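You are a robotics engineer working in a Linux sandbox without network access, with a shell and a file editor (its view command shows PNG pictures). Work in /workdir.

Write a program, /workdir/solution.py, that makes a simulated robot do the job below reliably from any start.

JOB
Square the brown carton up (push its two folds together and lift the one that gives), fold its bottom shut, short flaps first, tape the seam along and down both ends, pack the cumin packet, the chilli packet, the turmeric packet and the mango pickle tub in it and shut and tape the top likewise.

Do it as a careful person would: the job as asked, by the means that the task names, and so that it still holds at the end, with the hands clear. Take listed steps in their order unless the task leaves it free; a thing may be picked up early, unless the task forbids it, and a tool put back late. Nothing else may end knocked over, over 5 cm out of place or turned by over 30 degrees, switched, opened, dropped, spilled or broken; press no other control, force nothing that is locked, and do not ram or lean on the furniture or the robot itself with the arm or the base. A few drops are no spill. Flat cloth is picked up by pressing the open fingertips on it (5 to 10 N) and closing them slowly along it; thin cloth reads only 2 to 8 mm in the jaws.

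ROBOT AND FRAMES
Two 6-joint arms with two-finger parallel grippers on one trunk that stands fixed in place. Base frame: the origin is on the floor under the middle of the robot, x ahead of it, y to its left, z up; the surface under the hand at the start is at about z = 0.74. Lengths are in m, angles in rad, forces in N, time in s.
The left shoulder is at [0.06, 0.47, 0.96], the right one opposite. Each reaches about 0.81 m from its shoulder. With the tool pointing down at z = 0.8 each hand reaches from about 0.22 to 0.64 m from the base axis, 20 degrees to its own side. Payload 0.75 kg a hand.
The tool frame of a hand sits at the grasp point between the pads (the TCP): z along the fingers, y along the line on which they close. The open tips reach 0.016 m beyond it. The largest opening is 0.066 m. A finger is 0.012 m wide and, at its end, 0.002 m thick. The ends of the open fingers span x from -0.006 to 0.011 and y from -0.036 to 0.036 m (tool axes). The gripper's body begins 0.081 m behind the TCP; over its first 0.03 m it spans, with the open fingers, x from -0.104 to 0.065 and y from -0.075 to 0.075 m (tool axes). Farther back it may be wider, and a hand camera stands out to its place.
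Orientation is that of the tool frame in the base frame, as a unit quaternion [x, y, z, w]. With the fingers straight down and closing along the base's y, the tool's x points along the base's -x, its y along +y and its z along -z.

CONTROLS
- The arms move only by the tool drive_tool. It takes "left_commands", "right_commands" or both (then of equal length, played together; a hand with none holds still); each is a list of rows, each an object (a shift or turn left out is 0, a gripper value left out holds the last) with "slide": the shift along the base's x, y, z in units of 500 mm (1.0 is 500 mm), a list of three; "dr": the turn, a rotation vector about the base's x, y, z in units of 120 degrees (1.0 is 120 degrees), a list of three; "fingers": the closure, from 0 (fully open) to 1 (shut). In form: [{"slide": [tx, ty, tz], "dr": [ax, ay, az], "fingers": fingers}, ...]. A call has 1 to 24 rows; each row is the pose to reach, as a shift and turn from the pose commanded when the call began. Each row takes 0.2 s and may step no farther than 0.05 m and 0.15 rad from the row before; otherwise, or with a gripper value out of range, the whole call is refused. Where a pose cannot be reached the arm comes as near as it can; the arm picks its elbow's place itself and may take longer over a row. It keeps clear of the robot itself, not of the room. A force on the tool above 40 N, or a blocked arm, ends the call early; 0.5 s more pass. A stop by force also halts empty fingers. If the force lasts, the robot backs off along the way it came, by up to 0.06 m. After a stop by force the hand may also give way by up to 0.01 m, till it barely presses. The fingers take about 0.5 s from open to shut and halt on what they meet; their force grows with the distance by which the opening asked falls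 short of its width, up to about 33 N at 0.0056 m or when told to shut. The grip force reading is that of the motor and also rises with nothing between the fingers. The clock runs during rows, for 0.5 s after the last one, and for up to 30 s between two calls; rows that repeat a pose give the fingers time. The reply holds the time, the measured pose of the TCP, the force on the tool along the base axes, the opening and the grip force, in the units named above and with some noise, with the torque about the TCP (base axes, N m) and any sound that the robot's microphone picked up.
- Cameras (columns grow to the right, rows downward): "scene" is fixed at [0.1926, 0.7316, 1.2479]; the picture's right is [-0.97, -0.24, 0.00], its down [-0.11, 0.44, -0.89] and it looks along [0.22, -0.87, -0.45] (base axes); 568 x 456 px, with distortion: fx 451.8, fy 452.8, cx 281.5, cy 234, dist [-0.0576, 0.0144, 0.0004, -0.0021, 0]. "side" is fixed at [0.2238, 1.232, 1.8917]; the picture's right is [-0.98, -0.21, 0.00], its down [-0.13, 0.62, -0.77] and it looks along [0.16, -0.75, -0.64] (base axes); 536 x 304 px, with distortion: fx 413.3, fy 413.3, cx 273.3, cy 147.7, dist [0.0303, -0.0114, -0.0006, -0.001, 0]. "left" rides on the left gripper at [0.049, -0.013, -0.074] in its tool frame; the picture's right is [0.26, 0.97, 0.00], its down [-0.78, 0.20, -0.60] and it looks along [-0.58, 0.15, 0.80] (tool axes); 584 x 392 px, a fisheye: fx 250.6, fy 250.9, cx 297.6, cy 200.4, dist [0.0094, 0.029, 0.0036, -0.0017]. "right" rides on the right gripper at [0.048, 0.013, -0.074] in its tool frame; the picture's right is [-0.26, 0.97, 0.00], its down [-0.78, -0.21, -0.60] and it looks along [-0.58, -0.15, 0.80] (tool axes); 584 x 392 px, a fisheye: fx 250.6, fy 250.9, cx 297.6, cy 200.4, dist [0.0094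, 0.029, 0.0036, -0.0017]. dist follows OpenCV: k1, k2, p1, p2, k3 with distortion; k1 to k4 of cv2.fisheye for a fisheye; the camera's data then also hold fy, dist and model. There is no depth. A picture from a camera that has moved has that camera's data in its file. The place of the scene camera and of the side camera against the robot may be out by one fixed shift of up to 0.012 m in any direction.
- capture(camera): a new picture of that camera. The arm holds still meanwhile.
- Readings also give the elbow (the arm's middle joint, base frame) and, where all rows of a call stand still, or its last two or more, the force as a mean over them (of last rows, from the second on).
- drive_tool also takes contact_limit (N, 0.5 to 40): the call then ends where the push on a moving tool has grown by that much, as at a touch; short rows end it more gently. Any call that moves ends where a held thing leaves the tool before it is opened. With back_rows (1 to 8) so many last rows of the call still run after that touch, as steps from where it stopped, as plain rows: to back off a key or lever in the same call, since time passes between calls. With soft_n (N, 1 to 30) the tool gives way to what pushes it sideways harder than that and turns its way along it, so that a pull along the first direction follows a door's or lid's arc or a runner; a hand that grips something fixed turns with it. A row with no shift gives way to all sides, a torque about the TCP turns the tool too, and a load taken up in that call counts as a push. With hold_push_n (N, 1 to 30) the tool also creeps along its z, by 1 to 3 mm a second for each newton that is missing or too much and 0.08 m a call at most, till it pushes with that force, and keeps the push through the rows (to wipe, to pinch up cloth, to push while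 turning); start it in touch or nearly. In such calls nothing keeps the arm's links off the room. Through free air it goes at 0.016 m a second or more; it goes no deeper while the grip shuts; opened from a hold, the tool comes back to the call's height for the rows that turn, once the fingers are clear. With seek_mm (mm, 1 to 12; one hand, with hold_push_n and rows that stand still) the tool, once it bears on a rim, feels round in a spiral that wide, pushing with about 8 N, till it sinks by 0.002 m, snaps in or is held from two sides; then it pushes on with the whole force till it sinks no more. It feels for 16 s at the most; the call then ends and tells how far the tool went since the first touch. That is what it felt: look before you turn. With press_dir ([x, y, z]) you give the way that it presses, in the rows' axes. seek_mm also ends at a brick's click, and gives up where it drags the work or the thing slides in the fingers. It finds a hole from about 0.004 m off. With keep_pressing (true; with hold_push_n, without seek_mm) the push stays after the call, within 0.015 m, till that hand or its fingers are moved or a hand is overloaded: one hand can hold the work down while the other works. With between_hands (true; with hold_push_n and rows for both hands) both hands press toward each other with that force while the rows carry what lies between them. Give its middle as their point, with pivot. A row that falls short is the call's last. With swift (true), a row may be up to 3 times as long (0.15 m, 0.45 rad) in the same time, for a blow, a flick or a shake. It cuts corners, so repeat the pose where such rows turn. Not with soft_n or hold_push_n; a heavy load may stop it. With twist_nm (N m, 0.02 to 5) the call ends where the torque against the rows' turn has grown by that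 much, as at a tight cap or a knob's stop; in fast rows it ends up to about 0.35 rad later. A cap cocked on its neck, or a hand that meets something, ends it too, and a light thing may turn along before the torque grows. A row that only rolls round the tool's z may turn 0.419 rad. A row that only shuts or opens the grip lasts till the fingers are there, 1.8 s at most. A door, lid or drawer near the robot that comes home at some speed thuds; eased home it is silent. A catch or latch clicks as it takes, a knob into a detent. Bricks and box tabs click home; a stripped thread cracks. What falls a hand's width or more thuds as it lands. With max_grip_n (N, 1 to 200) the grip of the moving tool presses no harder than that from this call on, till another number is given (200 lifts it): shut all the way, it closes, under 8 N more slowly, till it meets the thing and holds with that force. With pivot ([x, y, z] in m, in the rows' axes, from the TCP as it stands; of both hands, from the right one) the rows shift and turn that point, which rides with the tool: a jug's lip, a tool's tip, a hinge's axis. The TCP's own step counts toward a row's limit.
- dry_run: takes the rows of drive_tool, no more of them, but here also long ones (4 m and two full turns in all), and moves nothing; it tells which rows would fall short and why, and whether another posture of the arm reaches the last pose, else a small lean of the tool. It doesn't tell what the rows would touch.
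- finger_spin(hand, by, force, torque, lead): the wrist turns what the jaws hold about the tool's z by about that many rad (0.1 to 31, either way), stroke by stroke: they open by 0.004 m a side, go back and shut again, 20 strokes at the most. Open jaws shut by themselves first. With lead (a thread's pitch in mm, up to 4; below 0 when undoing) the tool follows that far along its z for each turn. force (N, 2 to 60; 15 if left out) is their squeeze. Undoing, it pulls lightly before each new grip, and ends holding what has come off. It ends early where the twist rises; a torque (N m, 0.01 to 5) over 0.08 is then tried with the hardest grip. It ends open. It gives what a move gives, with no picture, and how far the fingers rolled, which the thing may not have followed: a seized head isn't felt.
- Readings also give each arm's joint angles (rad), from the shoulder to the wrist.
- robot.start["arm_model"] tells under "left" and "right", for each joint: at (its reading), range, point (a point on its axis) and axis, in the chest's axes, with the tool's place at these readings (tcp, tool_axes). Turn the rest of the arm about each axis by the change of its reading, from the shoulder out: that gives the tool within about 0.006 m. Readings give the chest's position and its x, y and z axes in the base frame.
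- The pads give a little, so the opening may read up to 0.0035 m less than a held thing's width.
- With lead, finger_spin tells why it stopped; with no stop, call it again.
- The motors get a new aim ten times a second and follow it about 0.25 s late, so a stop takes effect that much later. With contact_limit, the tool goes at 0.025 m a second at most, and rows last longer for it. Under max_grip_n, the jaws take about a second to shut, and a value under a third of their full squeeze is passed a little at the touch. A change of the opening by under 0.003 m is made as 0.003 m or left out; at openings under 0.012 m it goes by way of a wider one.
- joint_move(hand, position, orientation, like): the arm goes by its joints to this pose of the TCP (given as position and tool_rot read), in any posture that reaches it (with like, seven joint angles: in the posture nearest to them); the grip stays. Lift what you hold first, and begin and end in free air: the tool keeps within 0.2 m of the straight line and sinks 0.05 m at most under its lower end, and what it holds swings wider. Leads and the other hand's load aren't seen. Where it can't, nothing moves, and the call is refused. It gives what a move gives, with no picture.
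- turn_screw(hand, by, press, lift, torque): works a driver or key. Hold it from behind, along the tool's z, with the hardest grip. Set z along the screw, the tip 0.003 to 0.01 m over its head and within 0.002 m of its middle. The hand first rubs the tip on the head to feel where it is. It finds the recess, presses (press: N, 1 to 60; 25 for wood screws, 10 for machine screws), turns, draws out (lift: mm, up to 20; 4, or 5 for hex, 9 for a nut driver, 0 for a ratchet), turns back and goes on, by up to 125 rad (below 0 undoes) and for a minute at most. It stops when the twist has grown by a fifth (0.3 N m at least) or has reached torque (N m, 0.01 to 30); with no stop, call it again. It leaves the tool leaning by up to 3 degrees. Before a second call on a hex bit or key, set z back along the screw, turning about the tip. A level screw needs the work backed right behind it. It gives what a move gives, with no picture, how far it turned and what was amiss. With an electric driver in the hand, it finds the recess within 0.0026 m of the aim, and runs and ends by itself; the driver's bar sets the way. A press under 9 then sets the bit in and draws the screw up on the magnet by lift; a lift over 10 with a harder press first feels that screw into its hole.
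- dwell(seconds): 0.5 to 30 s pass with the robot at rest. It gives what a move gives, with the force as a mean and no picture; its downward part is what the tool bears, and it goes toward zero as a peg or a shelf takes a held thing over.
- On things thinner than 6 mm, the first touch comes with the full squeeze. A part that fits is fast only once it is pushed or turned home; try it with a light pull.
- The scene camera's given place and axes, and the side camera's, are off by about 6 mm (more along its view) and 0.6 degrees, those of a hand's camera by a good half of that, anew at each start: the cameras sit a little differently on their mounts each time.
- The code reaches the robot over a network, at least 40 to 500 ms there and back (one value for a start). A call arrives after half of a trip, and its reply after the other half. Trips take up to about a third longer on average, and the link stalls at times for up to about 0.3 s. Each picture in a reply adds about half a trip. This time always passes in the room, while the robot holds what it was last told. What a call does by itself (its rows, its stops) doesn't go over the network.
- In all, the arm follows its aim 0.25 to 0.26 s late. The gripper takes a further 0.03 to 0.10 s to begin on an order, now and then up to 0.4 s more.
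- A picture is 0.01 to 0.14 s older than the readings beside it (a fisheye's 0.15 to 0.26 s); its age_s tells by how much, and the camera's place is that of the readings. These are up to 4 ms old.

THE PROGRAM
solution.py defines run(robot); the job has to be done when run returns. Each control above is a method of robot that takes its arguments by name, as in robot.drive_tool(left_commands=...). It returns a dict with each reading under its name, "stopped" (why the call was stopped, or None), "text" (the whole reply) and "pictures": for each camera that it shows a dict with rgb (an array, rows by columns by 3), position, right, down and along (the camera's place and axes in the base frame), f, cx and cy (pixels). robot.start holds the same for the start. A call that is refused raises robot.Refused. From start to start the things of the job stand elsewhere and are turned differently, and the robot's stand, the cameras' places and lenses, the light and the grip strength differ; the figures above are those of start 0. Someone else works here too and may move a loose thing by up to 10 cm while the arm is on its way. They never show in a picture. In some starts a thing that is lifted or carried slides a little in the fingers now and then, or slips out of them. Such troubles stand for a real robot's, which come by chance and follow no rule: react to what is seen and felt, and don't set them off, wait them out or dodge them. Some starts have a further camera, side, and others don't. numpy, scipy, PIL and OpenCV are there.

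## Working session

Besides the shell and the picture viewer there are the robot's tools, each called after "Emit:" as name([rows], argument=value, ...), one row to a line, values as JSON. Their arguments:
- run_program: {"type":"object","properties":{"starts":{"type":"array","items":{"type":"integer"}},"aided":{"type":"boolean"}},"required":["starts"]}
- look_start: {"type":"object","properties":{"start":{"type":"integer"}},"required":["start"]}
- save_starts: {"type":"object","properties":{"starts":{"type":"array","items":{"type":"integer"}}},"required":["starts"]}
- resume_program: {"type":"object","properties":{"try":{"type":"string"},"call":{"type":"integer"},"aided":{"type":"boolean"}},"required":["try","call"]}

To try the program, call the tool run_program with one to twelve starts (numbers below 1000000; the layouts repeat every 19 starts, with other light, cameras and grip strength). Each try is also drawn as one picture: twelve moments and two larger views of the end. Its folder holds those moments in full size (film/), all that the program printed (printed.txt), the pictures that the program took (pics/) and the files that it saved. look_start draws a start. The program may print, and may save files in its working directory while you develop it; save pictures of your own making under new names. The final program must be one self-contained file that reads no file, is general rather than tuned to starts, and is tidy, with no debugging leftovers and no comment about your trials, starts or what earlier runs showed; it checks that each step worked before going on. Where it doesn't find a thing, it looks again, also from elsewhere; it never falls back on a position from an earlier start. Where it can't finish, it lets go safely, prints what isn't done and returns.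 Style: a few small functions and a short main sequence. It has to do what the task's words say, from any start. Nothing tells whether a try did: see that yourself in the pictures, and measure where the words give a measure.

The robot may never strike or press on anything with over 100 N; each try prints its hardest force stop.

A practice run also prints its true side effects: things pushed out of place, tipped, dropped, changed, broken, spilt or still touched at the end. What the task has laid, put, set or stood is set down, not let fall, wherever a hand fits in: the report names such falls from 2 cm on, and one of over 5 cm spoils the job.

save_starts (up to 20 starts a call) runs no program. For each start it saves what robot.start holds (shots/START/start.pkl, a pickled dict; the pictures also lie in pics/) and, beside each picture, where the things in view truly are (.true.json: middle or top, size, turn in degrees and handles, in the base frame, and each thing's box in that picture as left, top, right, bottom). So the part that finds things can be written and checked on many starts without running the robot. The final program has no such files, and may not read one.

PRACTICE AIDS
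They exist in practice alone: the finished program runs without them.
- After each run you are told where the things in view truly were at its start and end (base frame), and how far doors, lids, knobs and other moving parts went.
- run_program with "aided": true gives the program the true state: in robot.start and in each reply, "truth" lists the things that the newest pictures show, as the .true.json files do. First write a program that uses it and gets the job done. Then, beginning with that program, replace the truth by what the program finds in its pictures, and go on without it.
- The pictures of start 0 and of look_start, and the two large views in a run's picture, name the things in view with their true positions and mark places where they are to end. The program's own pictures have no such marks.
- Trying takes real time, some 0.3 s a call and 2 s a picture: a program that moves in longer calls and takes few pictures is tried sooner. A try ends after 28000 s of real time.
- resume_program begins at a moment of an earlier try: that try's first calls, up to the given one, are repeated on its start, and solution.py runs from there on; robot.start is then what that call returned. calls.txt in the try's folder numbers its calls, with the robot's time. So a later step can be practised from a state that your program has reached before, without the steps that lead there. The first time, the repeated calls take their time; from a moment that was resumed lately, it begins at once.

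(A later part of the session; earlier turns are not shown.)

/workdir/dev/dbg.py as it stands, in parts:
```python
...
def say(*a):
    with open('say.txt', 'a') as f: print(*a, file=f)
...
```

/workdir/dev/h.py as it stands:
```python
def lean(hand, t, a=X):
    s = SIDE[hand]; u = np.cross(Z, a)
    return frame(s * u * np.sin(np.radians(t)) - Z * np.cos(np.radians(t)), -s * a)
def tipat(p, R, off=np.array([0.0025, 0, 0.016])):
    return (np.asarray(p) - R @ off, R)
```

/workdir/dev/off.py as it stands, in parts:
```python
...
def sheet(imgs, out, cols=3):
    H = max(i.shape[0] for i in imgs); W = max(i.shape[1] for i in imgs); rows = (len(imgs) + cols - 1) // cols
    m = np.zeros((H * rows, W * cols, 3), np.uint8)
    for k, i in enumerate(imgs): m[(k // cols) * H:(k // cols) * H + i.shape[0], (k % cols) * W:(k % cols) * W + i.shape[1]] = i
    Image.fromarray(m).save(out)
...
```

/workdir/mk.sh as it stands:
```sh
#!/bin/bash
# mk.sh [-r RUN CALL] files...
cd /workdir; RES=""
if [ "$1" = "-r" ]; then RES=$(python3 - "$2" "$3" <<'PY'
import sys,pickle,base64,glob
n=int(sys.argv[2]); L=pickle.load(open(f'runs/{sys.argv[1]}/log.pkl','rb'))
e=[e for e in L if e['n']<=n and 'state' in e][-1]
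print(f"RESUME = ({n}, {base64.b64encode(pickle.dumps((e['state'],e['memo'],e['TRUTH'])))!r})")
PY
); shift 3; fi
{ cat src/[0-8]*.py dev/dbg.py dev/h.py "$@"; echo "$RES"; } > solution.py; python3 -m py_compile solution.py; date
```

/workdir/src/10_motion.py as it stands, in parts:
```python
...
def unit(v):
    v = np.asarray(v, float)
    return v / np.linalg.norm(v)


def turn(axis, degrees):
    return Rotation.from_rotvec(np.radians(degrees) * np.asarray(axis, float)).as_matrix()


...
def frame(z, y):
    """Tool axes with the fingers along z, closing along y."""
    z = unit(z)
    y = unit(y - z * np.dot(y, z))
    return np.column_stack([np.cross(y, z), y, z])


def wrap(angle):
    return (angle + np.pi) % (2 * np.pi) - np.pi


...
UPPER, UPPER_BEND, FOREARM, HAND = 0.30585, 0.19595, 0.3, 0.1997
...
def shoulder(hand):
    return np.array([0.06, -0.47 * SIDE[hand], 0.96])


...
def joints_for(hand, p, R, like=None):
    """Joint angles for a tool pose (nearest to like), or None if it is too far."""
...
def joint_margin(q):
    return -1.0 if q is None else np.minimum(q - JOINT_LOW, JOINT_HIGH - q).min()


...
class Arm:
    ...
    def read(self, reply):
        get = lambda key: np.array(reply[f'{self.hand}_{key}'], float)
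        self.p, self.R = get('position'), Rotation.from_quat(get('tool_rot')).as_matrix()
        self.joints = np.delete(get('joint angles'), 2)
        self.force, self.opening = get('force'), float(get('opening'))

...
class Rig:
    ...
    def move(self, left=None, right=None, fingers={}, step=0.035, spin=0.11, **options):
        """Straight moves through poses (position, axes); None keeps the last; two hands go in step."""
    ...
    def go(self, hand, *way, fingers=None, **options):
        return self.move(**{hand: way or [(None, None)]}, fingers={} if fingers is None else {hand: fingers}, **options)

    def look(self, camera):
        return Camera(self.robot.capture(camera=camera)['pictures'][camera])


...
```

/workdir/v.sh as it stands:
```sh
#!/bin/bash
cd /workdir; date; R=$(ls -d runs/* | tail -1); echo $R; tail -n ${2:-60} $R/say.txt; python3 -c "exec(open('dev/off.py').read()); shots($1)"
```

```bash
cd /workdir && ./v.sh "cols=3,scale=1.0,gain=1.1"
```

```text
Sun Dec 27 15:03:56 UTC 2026
runs/010_start1
#11 20s L [0.42,0.06,0.83] e[-1,-1,1] 1d F[-6,8,2] o66 R [0.469,-0.056,0.996] e[-2,-3,6] 0d F[-2,-1,0] o22 C [0.385, 0.07, 0.742] -90 0 lw=2 
   gun [0.492, -0.061, 0.941] 1.0 90 [[0.457, -0.062, 1.029]] {}
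#12 23s R [0.469,-0.056,0.966] e[3,-0,8] 1d F[2,0,5] o22 C [0.385, 0.07, 0.743] -90 1 lw=2 
#13 24s R [0.469,-0.056,0.956] e[4,0,17] 2d F[-1,-0,8] o22 C [0.385, 0.07, 0.745] -90 2 lw=2 
#14 25s R [0.469,-0.056,0.946] e[6,2,27] 4d F[1,0,13] o22 C [0.385, 0.07, 0.745] -90 2 lw=2 
   gun [0.5, -0.055, 0.913] 4.0 91 [[0.462, -0.057, 1.0]] {}
#16 27s R [0.449,-0.056,0.946] e[10,-0,27] 4d F[10,4,5] o22 C [0.385, 0.07, 0.745] -90 2 lw=2 
   gun [0.486, -0.058, 0.913] 3.0 91 [[0.445, -0.06, 0.999]] {}
#18 30s R [0.409,-0.056,0.946] e[9,1,27] 4d F[8,4,7] o22 C [0.385, 0.07, 0.745] -90 2 lw=2 
   gun [0.445, -0.058, 0.914] 4.0 91 [[0.404, -0.06, 0.999]] {}
#20 33s R [0.369,-0.056,0.946] e[9,1,27] 4d F[6,4,7] o22 C [0.385, 0.07, 0.745] -90 2 lw=2 
   gun [0.405, -0.057, 0.914] 5.0 91 [[0.364, -0.06, 0.999]] {}
#22 36s R [0.364,-0.056,0.996] e[1,-1,-1] 0d F[1,-0,-13] o22 C [0.385, 0.07, 0.742] -90 0 lw=2 
   gun [0.39, -0.062, 0.934] -5.0 89 [[0.353, -0.061, 1.022]] {}
#24 39s R [0.449,-0.056,0.976] e[0,-1,1] 1d F[-13,-7,-4] o22 C [0.385, 0.07, 0.742] -90 0 lw=2 
   gun [0.45, -0.063, 0.909] -172.0 89 [[0.452, -0.06, 1.004]] {}
#26 42s R [0.509,-0.056,0.934] e[2,-0,1] 1d F[-20,-9,-4] o22 C [0.385, 0.07, 0.742] -90 0 lw=2 
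   gun [0.491, -0.06, 0.868] -177.0 89 [[0.526, -0.058, 0.956]] {}
#28 45s R [0.479,-0.056,0.994] e[2,0,-6] 0d F[20,10,-6] o22 C [0.385, 0.07, 0.742] -90 0 lw=2 
   gun [0.46, -0.06, 0.921] -176.0 88 [[0.496, -0.057, 1.009]] {}
```

View /workdir/tmp/a.png

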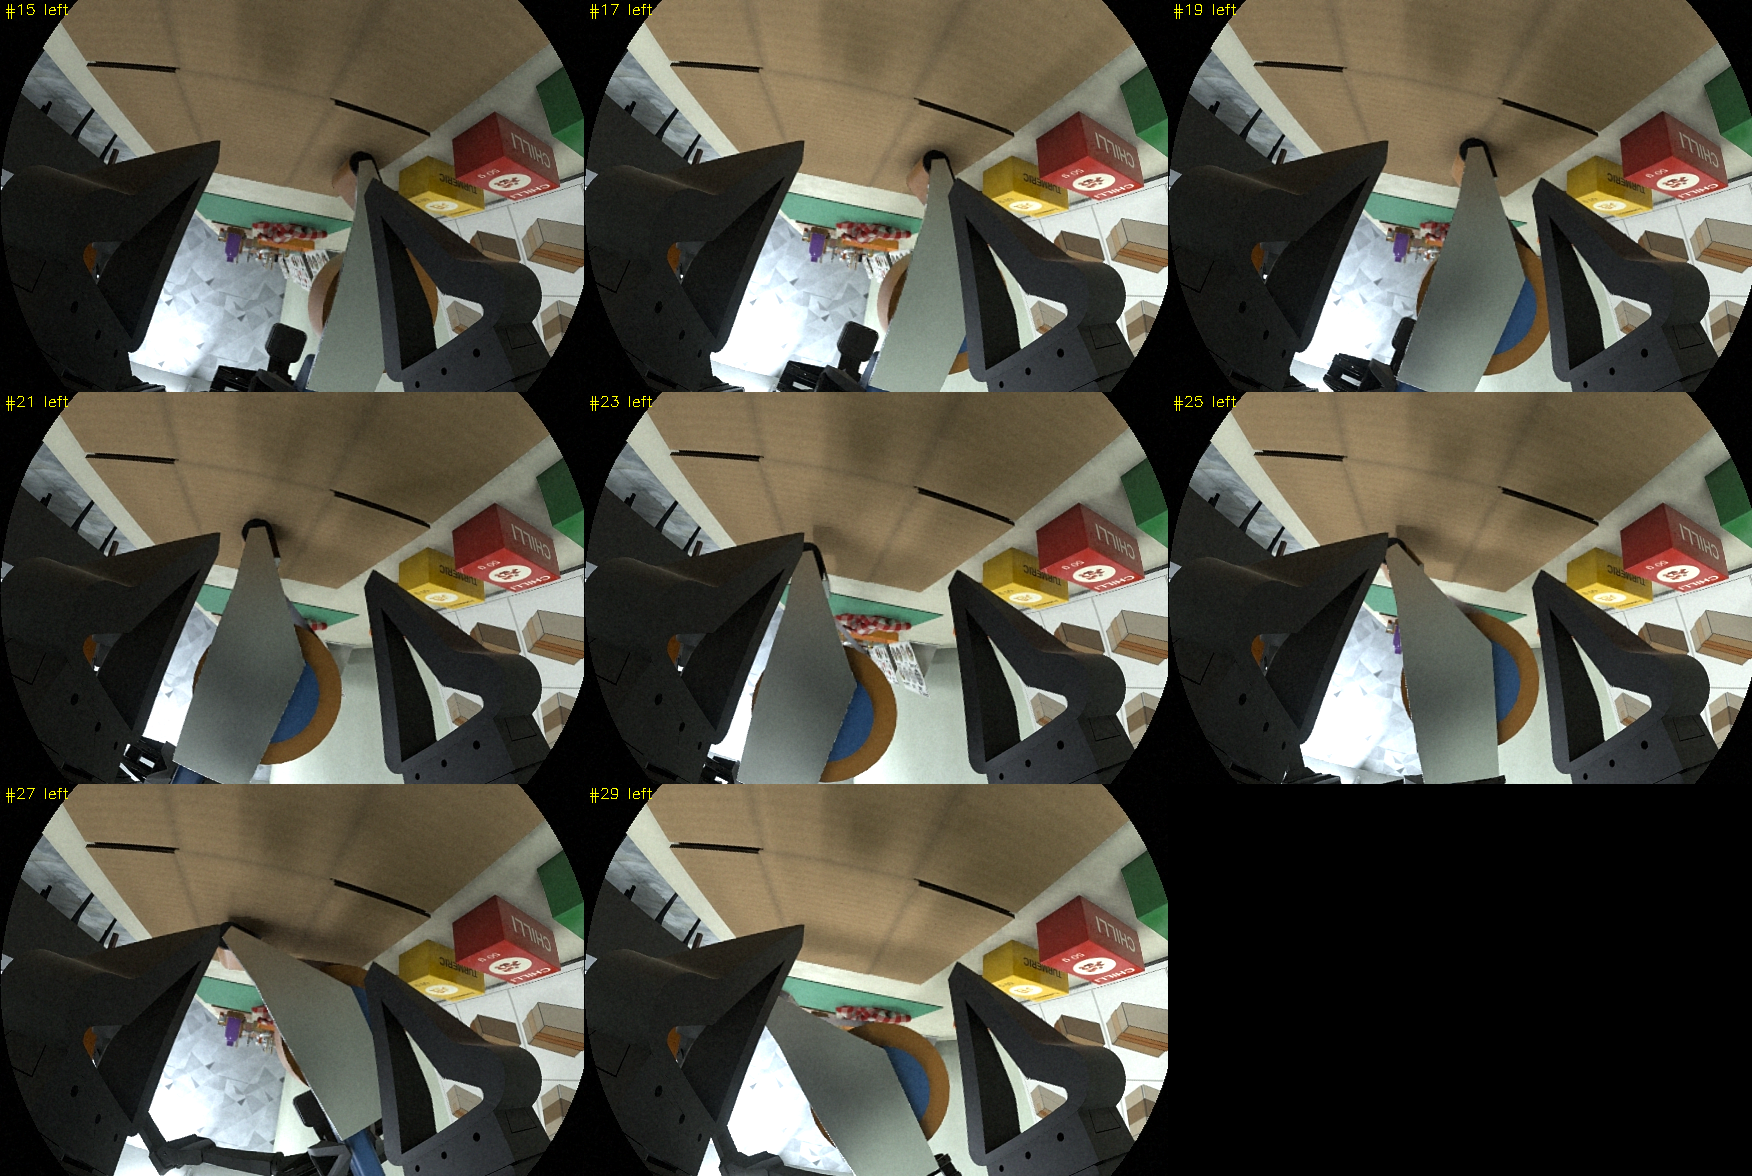

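```bash
cd /workdir && cat > dev/e7.py <<'EOF'
def gunframe(gx, gz):
    gx = unit(gx); gz = unit(gz); return np.column_stack([gx, np.cross(gz, gx), gz])
ROLLER = np.array([0.141, -0.051, 0.0])
def gunline():
    t = TRUTH['blue tape gun']; say('   gun', t['centre'], t['yaw'], t['tilt'], t['handles'], {k: v for k, v in TRUTH.items() if 'tape' in k and k != 'blue tape gun'})
def trial(rig):
    a = rig.arm['right']
    t = TRUTH['blue tape gun']; c, h = np.array(t['centre']), np.array(t['handles'][0])
    G = turn(X, 10) @ gunframe(-Z, -Y)
    rol = c + G @ ROLLER
    off = G.T @ (a.p - rol); IN = G.T @ a.R
    at = lambda p, th: (np.asarray(p) + (GG := turn(Y, th) @ gunframe(-Z, -Y)) @ off, GG @ IN)
    z0 = 0.750 + 0.0115; y = 0.10
    rig.move([([0.36, 0.22, 0.83], frame([0, -1, -1.2], X))], [at([0.39, y, z0 + 0.02], -30)]); gunline()
    rig.go('right', at([0.39, y, z0 - 0.02], -30), free=False, step=0.005)
    gunline(); rig.look('left')
    for x in (0.36, 0.31):
        rig.go('right', at([x, y, z0 - 0.02], -30), free=False, step=0.005); gunline(); rig.look('left')
    rig.go('right', at([0.305, y, z0 + 0.02], -30), free=False, step=0.005); gunline(); rig.look('left')
    rig.go('right', at([0.29, y, z0 + 0.02], 25), free=False, step=0.01, spin=0.05); gunline(); rig.look('left')
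    rig.go('right', at([0.29, y, z0 + 0.08], 35), free=False, step=0.01); gunline(); rig.look('left')
EOF
./mk.sh -r 008_start1 10 dev/e7.py
```

```text
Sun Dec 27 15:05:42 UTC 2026
```

Emit:
resume_program(try="008_start1", call=10, aided=true)

```text
start 1: the program ran to its end; ended at 33 s after 11 calls; force stops 0; side effects: parcel gun is still touched; picture: runs/011_start1/film.png
truly, at the start (base frame, m): brown carton middle [0.385, 0.07, 0.742], turned -90.0 degrees; cumin packet middle [0.585, 0.12, 0.758], turned -87.0 degrees; brown carton inside top [0.34, 0.07, 0.818], turned -90.0 degrees; chilli packet middle [0.585, 0.037, 0.758], turned -89.0 degrees; turmeric packet middle [0.585, -0.047, 0.758], turned -93.0 degrees; mango pickle tub middle [0.578, -0.144, 0.774], turned -76.0 degrees; brown carton back bottom flap middle [0.296, -0.08, 0.751], turned to 0.0 degrees (shut 90.0, open 0.0); brown carton back wall middle [0.385, -0.08, 0.751], turned to 178.0 degrees (shut 90.0, open 0.0); brown carton right bottom flap middle [0.3, -0.11, 0.744], turned to -0.0 degrees (shut 90.0, open 0.0); brown carton right wall middle [0.385, -0.11, 0.744], turned to 2.0 degrees (shut 90.0, open 0.0); brown carton back top flap middle [0.474, -0.08, 0.751], turned to 0.0 degrees (shut 90.0, open 0.0); blue tape gun middle [0.419, -0.267, 0.769], turned 0.0 degrees; brown carton front bottom flap middle [0.296, 0.07, 0.742], turned to 0.0 degrees (shut 90.0, open 0.0); brown carton left bottom flap middle [0.3, 0.1, 0.748], turned to 0.0 degrees (shut 90.0, open 0.0); brown carton left wall middle [0.385, 0.1, 0.748], turned to 2.0 degrees (shut 90.0, open 0.0); brown carton front top flap middle [0.474, 0.07, 0.742], turned to 0.0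 degrees (shut 90.0, open 0.0)
truly, at the end (base frame, m): brown carton middle [0.385, 0.07, 0.742], turned -90.0 degrees; cumin packet middle [0.585, 0.12, 0.758], turned -87.0 degrees; brown carton inside top [0.34, 0.07, 0.818], turned -90.0 degrees; chilli packet middle [0.585, 0.037, 0.758], turned -89.0 degrees; turmeric packet middle [0.585, -0.047, 0.758], turned -93.0 degrees; mango pickle tub middle [0.578, -0.144, 0.774], turned -76.0 degrees; blue tape gun middle [0.296, 0.1, 0.932], turned 1.0 degrees; brown carton left wall middle [0.385, 0.1, 0.748], turned to 2.0 degrees (shut 90.0, open 0.0); brown carton left bottom flap middle [0.3, 0.1, 0.748], turned to 0.0 degrees (shut 90.0, open 0.0); brown carton left top flap middle [0.47, 0.1, 0.748], turned to 0.0 degrees (shut 90.0, open 0.0); brown carton front bottom flap middle [0.296, 0.07, 0.742], turned to 0.0 degrees (shut 90.0, open 0.0); brown carton front top flap middle [0.474, 0.07, 0.742], turned to 0.0 degrees (shut 90.0, open 0.0); brown carton back bottom flap middle [0.296, -0.08, 0.751], turned to 0.0 degrees (shut 90.0, open 0.0); brown carton back wall middle [0.385, -0.08, 0.751], turned to 178.0 degrees (shut 90.0, open 0.0); brown carton right bottom flap middle [0.3, -0.11, 0.744], turned to -0.0 degrees (shut 90.0, open 0.0); brown carton back top flap middle [0.474, -0.08, 0.751], turned to 0.0 degrees (shut 90.0, open 0.0)
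truly, parts that move: brown carton back bottom flap turns from 90 (shut) to 0 (open) degrees: 0 at the start, 0 to 0 on the way, 0 at the end; brown carton back wall turns from 90 (shut) to 0 (open) degrees: 178 at the start, 178 to 178 on the way, 178 at the end; brown carton right bottom flap turns from 90 (shut) to 0 (open) degrees: -0 at the start, -0 to -0 on the way, -0 at the end; brown carton right wall turns from 90 (shut) to 0 (open) degrees: 2 at the start, 2 to 2 on the way, 2 at the end; brown carton back top flap turns from 90 (shut) to 0 (open) degrees: 0 at the start, 0 to 0 on the way, 0 at the end; brown carton front bottom flap turns from 90 (shut) to 0 (open) degrees: 0 at the start, 0 to 0 on the way, 0 at the end; brown carton left bottom flap turns from 90 (shut) to 0 (open) degrees: 0 at the start, 0 to 0 on the way, 0 at the end; brown carton left wall turns from 90 (shut) to 0 (open) degrees: 2 at the start, 2 to 2 on the way, 2 at the end
].command(*pose) for pose in path] for hand, path in paths.items()}
                    ~~~~~~~~~~~~~~~~~~~~~~^^^^^^^
  File "solution.py", line 138, in command
    raise Failed(f'the {self.hand} hand cannot reach {np.round(p, 3)}')
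<run_path>.Failed: the right hand cannot reach [0.437 0.104 0.995]
```

```bash
cd /workdir && ./v.sh "cols=3,scale=1.0,gain=1.1"
```

```text
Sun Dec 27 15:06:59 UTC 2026
runs/011_start1
#11 21s L [0.36,0.22,0.83] e[1,-1,-0] 1d F[-4,5,2] o66 R [0.317,0.104,0.98] e[-4,-1,5] 0d F[-6,-10,-0] o22 C [0.385, 0.07, 0.742] -90 0 lw=2 
   gun [0.354, 0.102, 0.94] 3.0 90 [[0.289, 0.099, 1.01]] {}
#12 23s R [0.317,0.104,0.94] e[-0,1,12] 2d F[-0,0,4] o22 C [0.385, 0.07, 0.742] -90 0 lw=2 
   gun [0.358, 0.105, 0.907] 4.0 90 [[0.292, 0.1, 0.975]] {}
#14 26s R [0.287,0.104,0.94] e[6,-2,12] 2d F[4,9,-4] o22 C [0.385, 0.07, 0.742] -90 0 lw=2 
   gun [0.334, 0.101, 0.907] 3.0 90 [[0.267, 0.097, 0.975]] {}
#16 28s R [0.237,0.104,0.94] e[29,-1,14] 2d F[4,11,-2] o22 C [0.385, 0.07, 0.742] -90 0 lw=2 right hand out of reach, approached as far as the arm can: row 7 (row 7: joint 4 at its end (1 is at the shoulder); short by 0.007 m and 0.017 rad)
   gun [0.305, 0.103, 0.908] 5.0 90 [[0.239, 0.097, 0.976]] {}
#18 31s R [0.232,0.104,0.98] e[24,-3,-4] 1d F[2,1,-12] o22 C [0.385, 0.07, 0.742] -90 0 lw=2 
   gun [0.296, 0.099, 0.929] 1.0 89 [[0.232, 0.097, 0.999]] {}
#20 33s R [0.411,0.104,0.955] e[-155,-1,24] 54d F[-3,-7,-6] o22 C [0.385, 0.07, 0.742] -90 0 lw=2 right hand out of reach, approached as far as the arm can: row 1 (row 1: joint 4 at its end (1 is at the shoulder); short by 0.012 m and 0.035 rad)
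   gun [0.296, 0.1, 0.932] 1.0 89 [[0.233, 0.098, 1.002]] {}
Traceback (most recent call last):
  File "solution.py", line 316, in run
    try: trial(rig)
         ~~~~~^^^^^
  File "solution.py", line 344, in trial
    rig.go('right', at([0.29, y, z0 + 0.08], 35), free=False, step=0.01); gunline(); rig.look('left')
    ~~~~~~^^^^^^^^^^^^^^^^^^^^^^^^^^^^^^^^^^^^^^^^^^^^^^^^^^^^^^^^^^^^^^
  File "solution.py", line 208, in go
    return self.move(**{hand: way or [(None, None)]}, fingers={} if fingers is None else {hand: fingers}, **options)
           ~~~~~~~~~^^^^^^^^^^^^^^^^^^^^^^^^^^^^^^^^^^^^^^^^^^^^^^^^^^^^^^^^^^^^^^^^^^^^^^^^^^^^^^^^^^^^^^^^^^^^^^^^
  File "solution.py", line 205, in move
    return self.follow(paths, fingers, **options)
           ~~~~~~~~~~~^^^^^^^^^^^^^^^^^^^^^^^^^^^
  File "solution.py", line 293, in _logged
    out = _follow(s, paths, fingers, free, **options)
  File "solution.py", line 180, in follow
    poses = {hand: [self.arm[hand].command(*pose) for pose in path] for hand, path in paths.items()}
                    ~~~~~~~~~~~~~~~~~~~~~~^^^^^^^
  File "solution.py", line 138, in command
    raise Failed(f'the {self.hand} hand cannot reach {np.round(p, 3)}')
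<run_path>.Failed: the right hand cannot reach [0.437 0.104 0.995]
```

View /workdir/tmp/a.png

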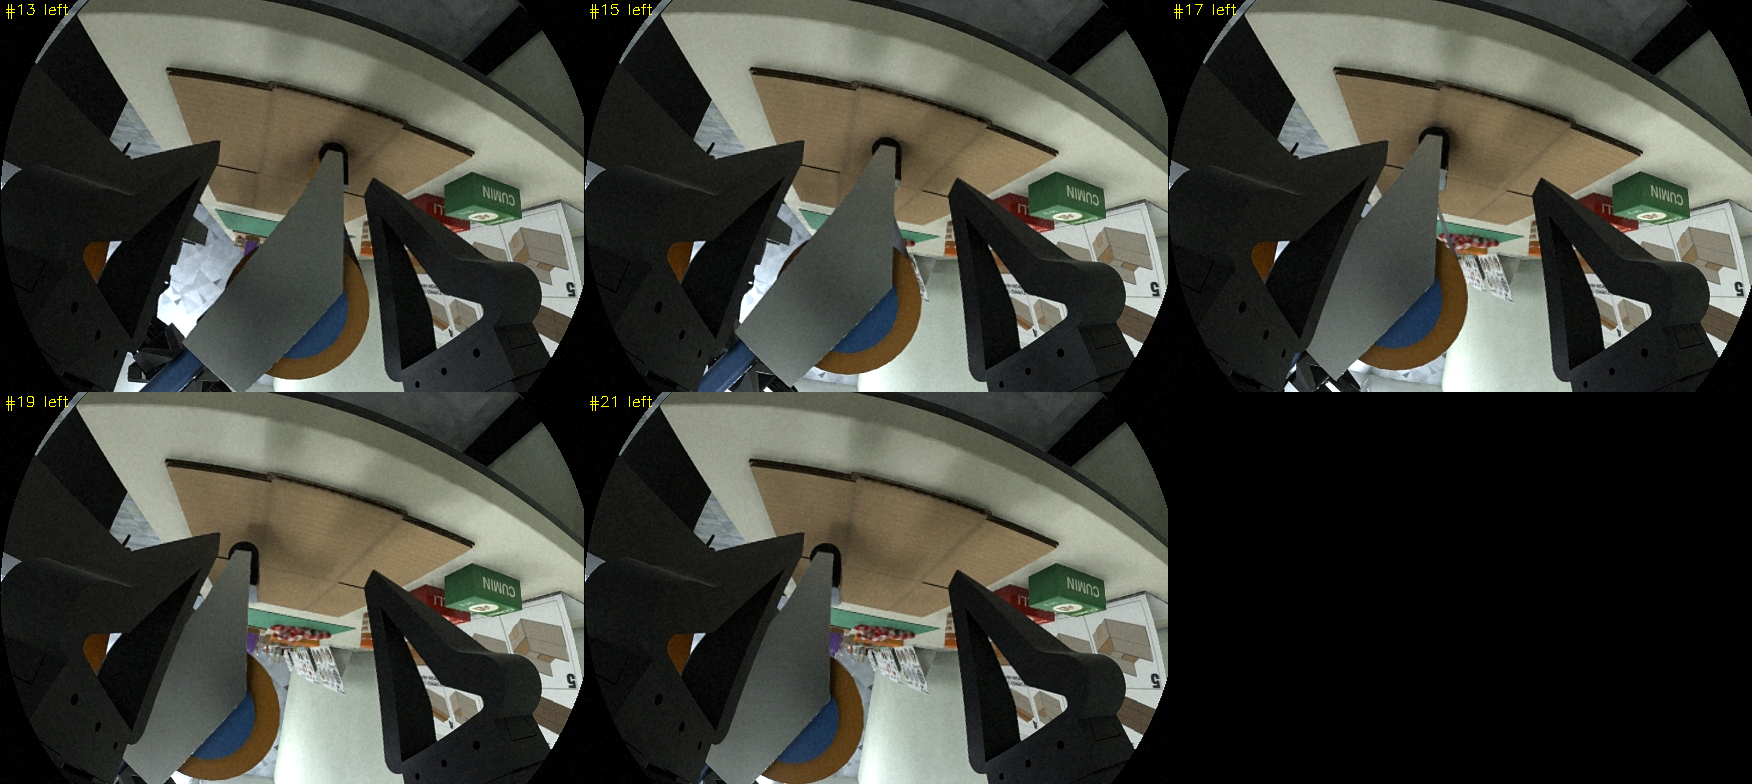

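```bash
cd /workdir && python3 - <<'EOF'
s=open('dev/e7.py').read()
s=s[:s.index("    z0 = 0.750")]+'''    z0 = 0.7525 + 0.0115; y = -0.05
    rig.move([([0.38, 0.07, 0.83], frame([0, -1, -1.2], X))], [at([0.38, y, z0 + 0.02], 36)]); gunline()
    rig.go('right', at([0.38, y, z0 - 0.03], 36), free=False, step=0.005); rig.robot.dwell(seconds=2)
    gunline(); rig.look('left')
    rig.go('right', at([0.31, y, z0 - 0.03], 36), free=False, step=0.005); gunline(); rig.look('left')
    rig.go('right', at([0.31, y, z0 + 0.02], 0), free=False, step=0.01); gunline(); rig.look('left')
    rig.go('right', at([0.33, y, z0 - 0.03], 0), free=False, step=0.005)
    rig.go('right', at([0.42, y, z0 - 0.03], 0), free=False, step=0.005); gunline(); rig.look('left')
    rig.go('right', at([0.47, y, z0 + 0.02], -70), free=False, step=0.01)
    rig.go('right', at([0.47, y, z0 - 0.03], -70), free=False, step=0.005); gunline(); rig.robot.dwell(seconds=2)
    rig.go('right', at([0.40, y, z0 - 0.03], -70), free=False, step=0.005); gunline(); rig.look('left')
    rig.go('right', at([0.40, y, z0 + 0.05], -70), free=False, step=0.01); gunline(); rig.look('left')
'''
open('dev/e7.py','w').write(s)
EOF
./mk.sh -r 008_start1 10 dev/e7.py
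```

```text
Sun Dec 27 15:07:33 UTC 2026
```

Emit:
resume_program(try="008_start1", call=10, aided=true)

```text
start 1: the program ran to its end; ended at 57 s after 18 calls; force stops 0; side effects: parcel gun is still touched; picture: runs/012_start1/film.png
truly, at the start (base frame, m): brown carton middle [0.385, 0.07, 0.742], turned -90.0 degrees; cumin packet middle [0.585, 0.12, 0.758], turned -87.0 degrees; brown carton inside top [0.34, 0.07, 0.818], turned -90.0 degrees; chilli packet middle [0.585, 0.037, 0.758], turned -89.0 degrees; turmeric packet middle [0.585, -0.047, 0.758], turned -93.0 degrees; mango pickle tub middle [0.578, -0.144, 0.774], turned -76.0 degrees; brown carton back bottom flap middle [0.296, -0.08, 0.751], turned to 0.0 degrees (shut 90.0, open 0.0); brown carton back wall middle [0.385, -0.08, 0.751], turned to 178.0 degrees (shut 90.0, open 0.0); brown carton right bottom flap middle [0.3, -0.11, 0.744], turned to -0.0 degrees (shut 90.0, open 0.0); brown carton right wall middle [0.385, -0.11, 0.744], turned to 2.0 degrees (shut 90.0, open 0.0); brown carton back top flap middle [0.474, -0.08, 0.751], turned to 0.0 degrees (shut 90.0, open 0.0); blue tape gun middle [0.419, -0.267, 0.769], turned 0.0 degrees; brown carton front bottom flap middle [0.296, 0.07, 0.742], turned to 0.0 degrees (shut 90.0, open 0.0); brown carton left bottom flap middle [0.3, 0.1, 0.748], turned to 0.0 degrees (shut 90.0, open 0.0); brown carton left wall middle [0.385, 0.1, 0.748], turned to 2.0 degrees (shut 90.0, open 0.0); brown carton front top flap middle [0.474, 0.07, 0.742], turned to 0.0 degrees (shut 90.0, open 0.0)
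truly, at the end (base frame, m): brown carton middle [0.385, 0.07, 0.742], turned -90.0 degrees; cumin packet middle [0.585, 0.12, 0.758], turned -87.0 degrees; brown carton inside top [0.34, 0.07, 0.818], turned -90.0 degrees; chilli packet middle [0.585, 0.037, 0.758], turned -89.0 degrees; turmeric packet middle [0.585, -0.047, 0.758], turned -93.0 degrees; mango pickle tub middle [0.578, -0.144, 0.774], turned -76.0 degrees; blue tape gun middle [0.343, -0.082, 0.91], turned -44.0 degrees; brown carton left wall middle [0.385, 0.1, 0.748], turned to 2.0 degrees (shut 90.0, open 0.0); brown carton left bottom flap middle [0.3, 0.1, 0.748], turned to 0.0 degrees (shut 90.0, open 0.0); brown carton front bottom flap middle [0.296, 0.07, 0.742], turned to 0.1 degrees (shut 90.0, open 0.0); brown carton left top flap middle [0.47, 0.1, 0.748], turned to 0.0 degrees (shut 90.0, open 0.0); brown carton front top flap middle [0.474, 0.07, 0.742], turned to 0.1 degrees (shut 90.0, open 0.0); brown carton back bottom flap middle [0.296, -0.08, 0.751], turned to 0.4 degrees (shut 90.0, open 0.0); brown carton back wall middle [0.385, -0.08, 0.751], turned to 178.0 degrees (shut 90.0, open 0.0); brown carton right bottom flap middle [0.3, -0.11, 0.744], turned to 0.0 degrees (shut 90.0, open 0.0); brown carton back top flap middle [0.474, -0.08, 0.751], turned to 0.4 degrees (shut 90.0, open 0.0)
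truly, parts that move: brown carton back bottom flap turns from 90 (shut) to 0 (open) degrees: 0 at the start, 0 to 0.5 on the way, 0.4 at the end; brown carton back wall turns from 90 (shut) to 0 (open) degrees: 178 at the start, 178 to 178 on the way, 178 at the end; brown carton right bottom flap turns from 90 (shut) to 0 (open) degrees: -0 at the start, -0 to -0 on the way, 0 at the end; brown carton right wall turns from 90 (shut) to 0 (open) degrees: 2 at the start, 2 to 2 on the way, 2 at the end; brown carton back top flap turns from 90 (shut) to 0 (open) degrees: 0 at the start, 0 to 0.5 on the way, 0.4 at the end; brown carton front bottom flap turns from 90 (shut) to 0 (open) degrees: 0 at the start, 0 to 0.1 on the way, 0.1 at the end; brown carton left bottom flap turns from 90 (shut) to 0 (open) degrees: 0 at the start, 0 to 0 on the way, 0 at the end; brown carton left wall turns from 90 (shut) to 0 (open) degrees: 2 at the start, 2 to 2 on the way, 2 at the end
```

```bash
cd /workdir && ./v.sh "cols=3,scale=1.0,gain=1.1"
```

```text
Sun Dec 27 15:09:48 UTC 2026
runs/012_start1
#11 21s L [0.38,0.07,0.83] e[-1,-1,1] 1d F[-6,8,2] o66 R [0.532,-0.046,0.932] e[0,-3,8] 1d F[-22,-10,-3] o22 C [0.385, 0.07, 0.742] -90 0 lw=2 
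   gun [0.511, -0.051, 0.872] -180.0 90 [[0.548, -0.051, 0.959]] {}
#12 24s R [0.532,-0.046,0.882] e[1,1,22] 3d F[-13,-6,12] o23 C [0.385, 0.07, 0.742] -90 0 lw=2 
   gun [0.505, -0.046, 0.839] 180.0 90 [[0.553, -0.046, 0.922]] {}
#15 30s R [0.462,-0.046,0.882] e[5,1,23] 3d F[13,6,4] o23 C [0.385, 0.07, 0.742] -90 0 lw=2 
   gun [0.438, -0.048, 0.84] 180.0 90 [[0.485, -0.048, 0.923]] {}
#17 35s R [0.346,-0.046,0.993] e[1,-1,-2] 1d F[11,9,-7] o22 C [0.385, 0.07, 0.742] -90 0 lw=2 
   gun [0.36, -0.051, 0.924] 12.0 90 [[0.342, -0.052, 1.018]] {}
#19 38s R [0.366,-0.046,0.943] e[2,5,27] 3d F[-4,-3,14] o22 C [0.385, 0.07, 0.742] -90 0 lw=2 
#20 43s R [0.456,-0.046,0.943] e[-3,6,16] 3d F[-11,-5,4] o25 C [0.385, 0.07, 0.745] -90 2 lw=2 
   gun [0.454, -0.051, 0.894] -150.0 83 [[0.454, -0.039, 0.989]] {}
#22 47s R [0.286,-0.046,0.889] e[34,-3,11] 15d F[2,-0,1] o22 C [0.385, 0.07, 0.742] -90 0 lw=2 right hand out of reach, approached as far as the arm can: row 15 (row 15: joint 4 at its end (1 is at the shoulder); short by 0.007 m and 0.035 rad)
#23 50s R [0.286,-0.046,0.839] e[32,3,19] 13d F[-1,-5,7] o22 C [0.385, 0.07, 0.745] -90 2 lw=2 
   gun [0.347, -0.074, 0.855] -45.0 63 [[0.275, -0.014, 0.872]] {}
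#25 54s R [0.216,-0.046,0.839] e[98,2,16] 13d F[5,6,-4] o22 C [0.385, 0.07, 0.745] -90 2 lw=2 right hand out of reach, approached as far as the arm can: row 2 (row 2: joint 4 at its end (1 is at the shoulder); short by 0.008 m and 0.017 rad)
   gun [0.344, -0.075, 0.853] -44.0 63 [[0.27, -0.016, 0.868]] {}
#27 57s R [0.216,-0.046,0.919] e[96,-4,-2] 16d F[2,4,-13] o22 C [0.385, 0.07, 0.742] -90 0 lw=2 
   gun [0.343, -0.082, 0.91] -44.0 64 [[0.271, -0.024, 0.932]] {}
```

View /workdir/tmp/a.png

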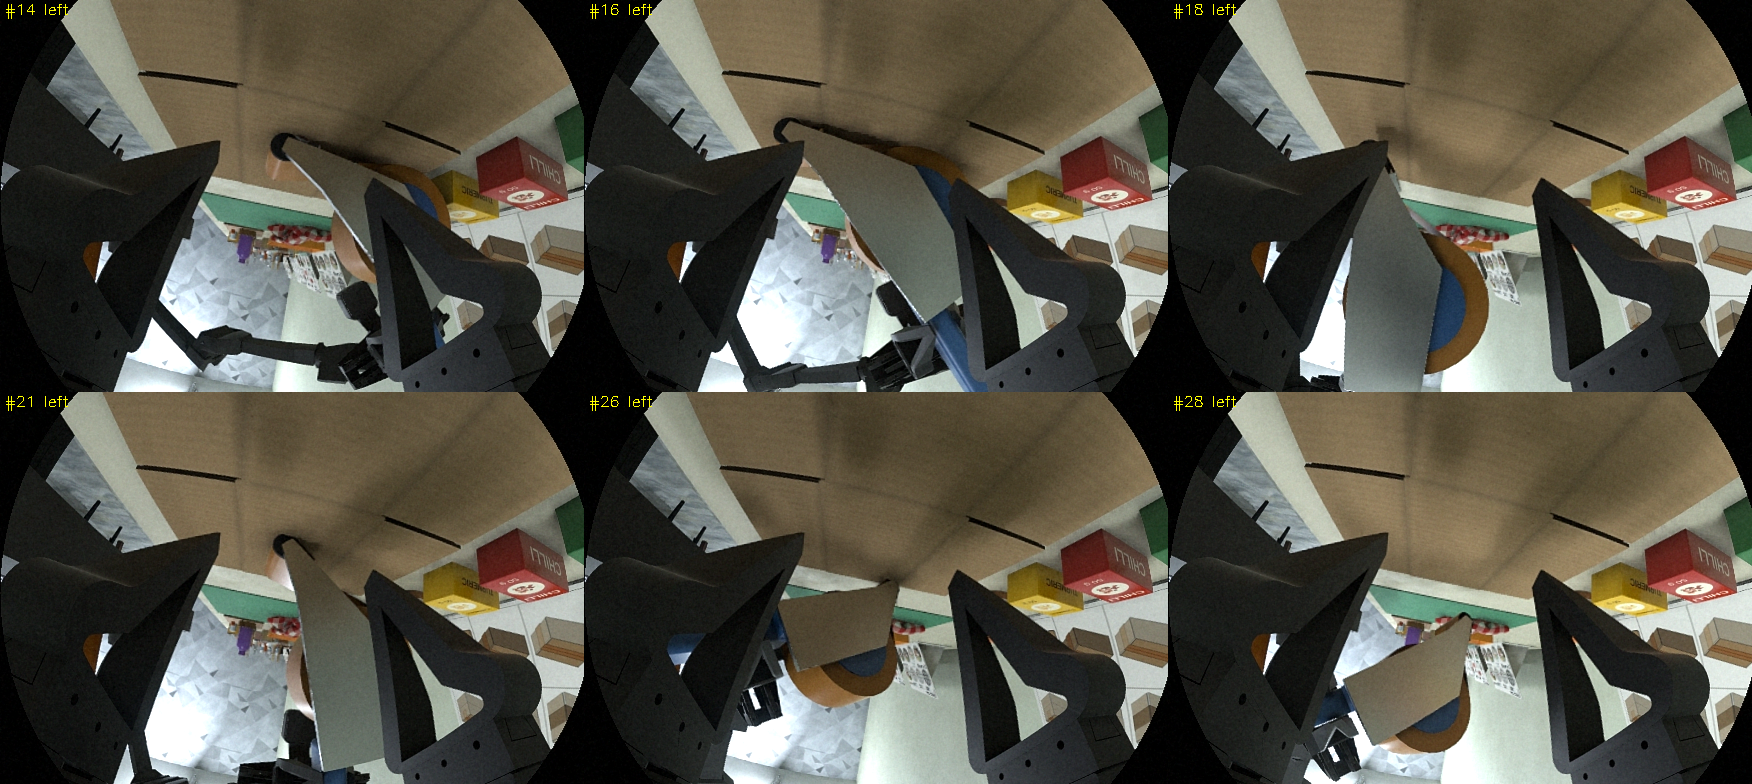

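```bash
cd /workdir && ls tmp | head -50; ls pics | head; python3 - <<'EOF'
exec(open('/workdir/dev/off.py').read())
import glob
ims=[]
for s in (1,2,3,5,7,9):
    im=np.array(Image.open(f'shots/{s}/pics/000_scene.png').convert('RGB')); ims.append(np.clip(im*1.3,0,255).astype(np.uint8))
sheet(ims,'tmp/a.png',3)
EOF
```

```text
a.png
b.png
```

View /workdir/tmp/a.png

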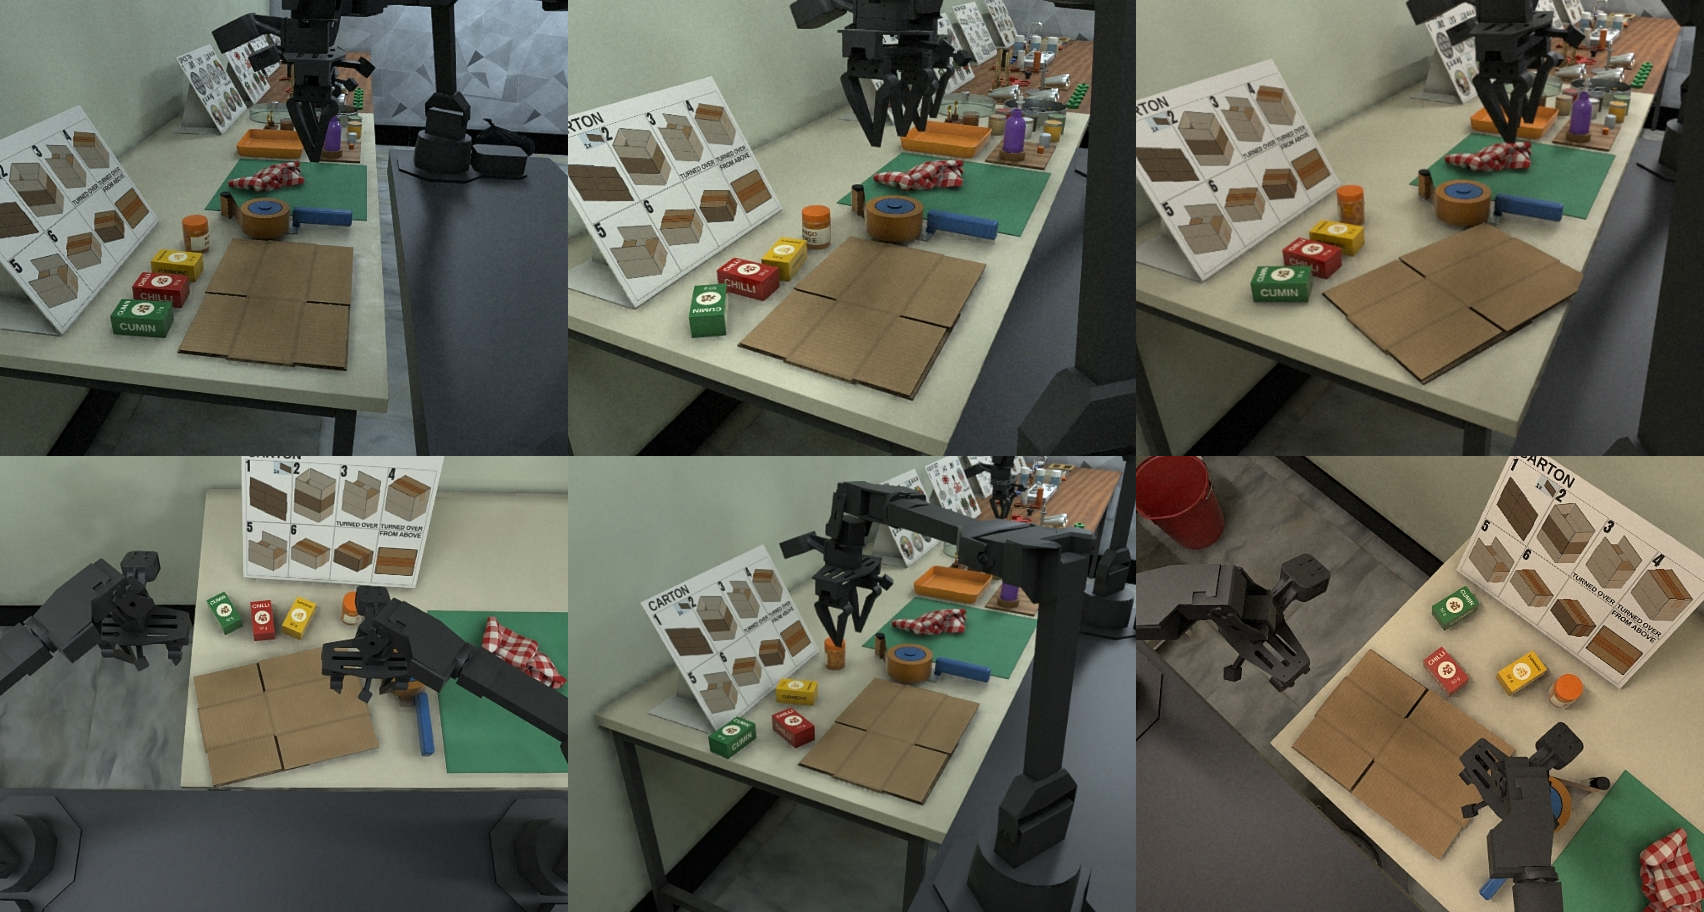

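```bash
cd /workdir && cat > dev/reach.py <<'EOF'
exec(open('/workdir/dev/off.py').read())
def gunframe(gx, gz):
    gx = unit(gx); gz = unit(gz); return np.column_stack([gx, np.cross(gz, gx), gz])
GRIP = np.array([-0.055, -0.017, -0.004]); ROLLER = np.array([0.141, -0.051, 0.0])
def path(c, psi, top, PHI, l0, l1):
    IN = frame([np.sin(np.radians(PHI)), 0, -np.cos(np.radians(PHI))], Y)
    s = turn(Z, psi) @ X; gz = np.cross(s, Z); c = np.array([c[0], c[1], top])
    at = lambda u, z, lean: ((c + s * u + Z * z) + (G := turn(-gz, lean) @ gunframe(-Z, gz)) @ (GRIP - ROLLER), G @ IN)
    K = [(0.117, -0.05, l0), (0.117, 0.012, l0), (0.05, 0.012, -10), (-0.105, 0.012, l1), (-0.117, -0.05, l1), (-0.13, -0.06, l1 + 25)]
    return [at(*(np.array(a) + (np.array(b) - a) * t)) for a, b in zip(K, K[1:]) for t in np.linspace(0, 1, 8)]
def check(hand, P):
    out = []
    q0 = joints_for(hand, *P[0])
    if q0 is None: return 'unreach'
    alt = q0.copy(); alt[3] = wrap(q0[3] + np.pi); alt[4] = -q0[4]; alt[5] = wrap(q0[5] + np.pi)
    for q in (q0, alt):
        Q = []
        for p, R in P:
            q = joints_for(hand, p, R, q)
            if q is None: return 'unreach2'
            Q.append(q)
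        Q = np.array(Q); reach = max(np.linalg.norm(p - HAND * R[:, 2] - shoulder(hand)) for p, R in P)
        out.append(f"m{min(joint_margin(q) for q in Q):.2f} q4 {Q[:,3].min():.1f}..{Q[:,3].max():.1f} q5 {Q[:,4].min():.2f}..{Q[:,4].max():.2f} q6 {Q[:,5].min():.1f}..{Q[:,5].max():.1f}")
    return f'r{reach:.2f} ' + ' | '.join(out)
if __name__ == '__main__':
  for cy in (0.0, 0.08):
    for psi in (0, -20, -40, -60):
        for top in (0.848, 0.92):
            for l0 in (0,25):
                print(cy, psi, top, l0, check('right', path((0.34, cy), psi, top, 35, l0, -60)))
EOF
python3 dev/reach.py
```

```text
0.0 0 0.848 0 r0.57 m0.54 q4 0.4..1.5 q5 -0.91..1.09 q6 0.9..2.1 | m0.27 q4 -2.8..-1.6 q5 -1.09..0.91 q6 -2.2..-1.0
0.0 0 0.848 25 unreach
0.0 0 0.92 0 r0.60 m0.03 q4 -0.6..1.9 q5 -0.82..1.33 q6 0.5..3.0 | m0.03 q4 -3.0..2.6 q5 -1.33..-0.29 q6 -1.1..1.2
0.0 0 0.92 25 unreach
0.0 -20 0.848 0 r0.50 m0.21 q4 -0.0..2.4 q5 -1.07..0.70 q6 0.3..2.8 | m-0.04 q4 -2.7..3.1 q5 -1.07..-0.30 q6 -1.3..1.2
0.0 -20 0.848 25 r0.56 m0.21 q4 -0.0..2.4 q5 -1.07..1.11 q6 0.3..2.8 | m-0.04 q4 -2.7..3.1 q5 -1.11..-0.30 q6 -1.0..1.2
0.0 -20 0.92 0 r0.54 m-0.07 q4 -1.5..0.8 q5 0.52..1.08 q6 -3.1..2.8 | m-0.06 q4 -2.8..3.1 q5 -1.08..-0.52 q6 -1.0..0.9
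0.0 -20 0.92 25 r0.59 m-0.07 q4 -1.5..1.0 q5 0.52..1.26 q6 -3.1..2.8 | m-0.06 q4 -2.8..3.1 q5 -1.26..-0.52 q6 -0.8..0.9
0.0 -40 0.848 0 r0.59 m-0.07 q4 -1.3..0.7 q5 0.20..1.39 q6 -3.0..3.1 | m-0.04 q4 -3.0..3.1 q5 -1.39..-0.20 q6 -0.8..0.9
0.0 -40 0.848 25 r0.59 m0.03 q4 0.1..2.9 q5 -1.39..0.70 q6 0.2..3.0 | m0.01 q4 -3.0..-0.3 q5 -0.70..1.39 q6 -2.9..-0.1
0.0 -40 0.92 0 r0.61 m-0.06 q4 -1.3..0.4 q5 0.40..1.49 q6 -3.1..3.1 | m-0.06 q4 -3.1..3.1 q5 -1.49..-0.40 q6 -0.4..0.7
0.0 -40 0.92 25 r0.61 m-0.02 q4 -1.3..1.1 q5 0.57..1.49 q6 -3.0..3.1 | m-0.03 q4 -3.1..3.0 q5 -1.49..-0.57 q6 -0.9..0.7
0.0 -60 0.848 0 unreach2
0.0 -60 0.848 25 unreach2
0.0 -60 0.92 0 unreach2
0.0 -60 0.92 25 unreach2
0.08 0 0.848 0 unreach2
0.08 0 0.848 25 unreach
0.08 0 0.92 0 unreach
0.08 0 0.92 25 unreach
0.08 -20 0.848 0 r0.55 m0.00 q4 -0.2..2.5 q5 -1.05..0.71 q6 0.3..3.0 | m0.10 q4 -2.9..2.9 q5 -1.05..-0.41 q6 -1.0..0.9
0.08 -20 0.848 25 r0.60 m0.00 q4 -0.2..2.5 q5 -1.05..1.13 q6 0.3..3.0 | m0.10 q4 -2.9..2.9 q5 -1.13..-0.41 q6 -0.8..0.9
0.08 -20 0.92 0 r0.58 m-0.05 q4 -1.4..0.6 q5 0.64..1.09 q6 -3.1..3.0 | m0.04 q4 -3.0..3.0 q5 -1.09..-0.64 q6 -0.7..0.6
0.08 -20 0.92 25 unreach2
0.08 -40 0.848 0 unreach2
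0.08 -40 0.848 25 unreach2
0.08 -40 0.92 0 unreach2
0.08 -40 0.92 25 unreach2
0.08 -60 0.848 0 unreach2
0.08 -60 0.848 25 unreach2
0.08 -60 0.92 0 unreach2
0.08 -60 0.92 25 unreach2
```

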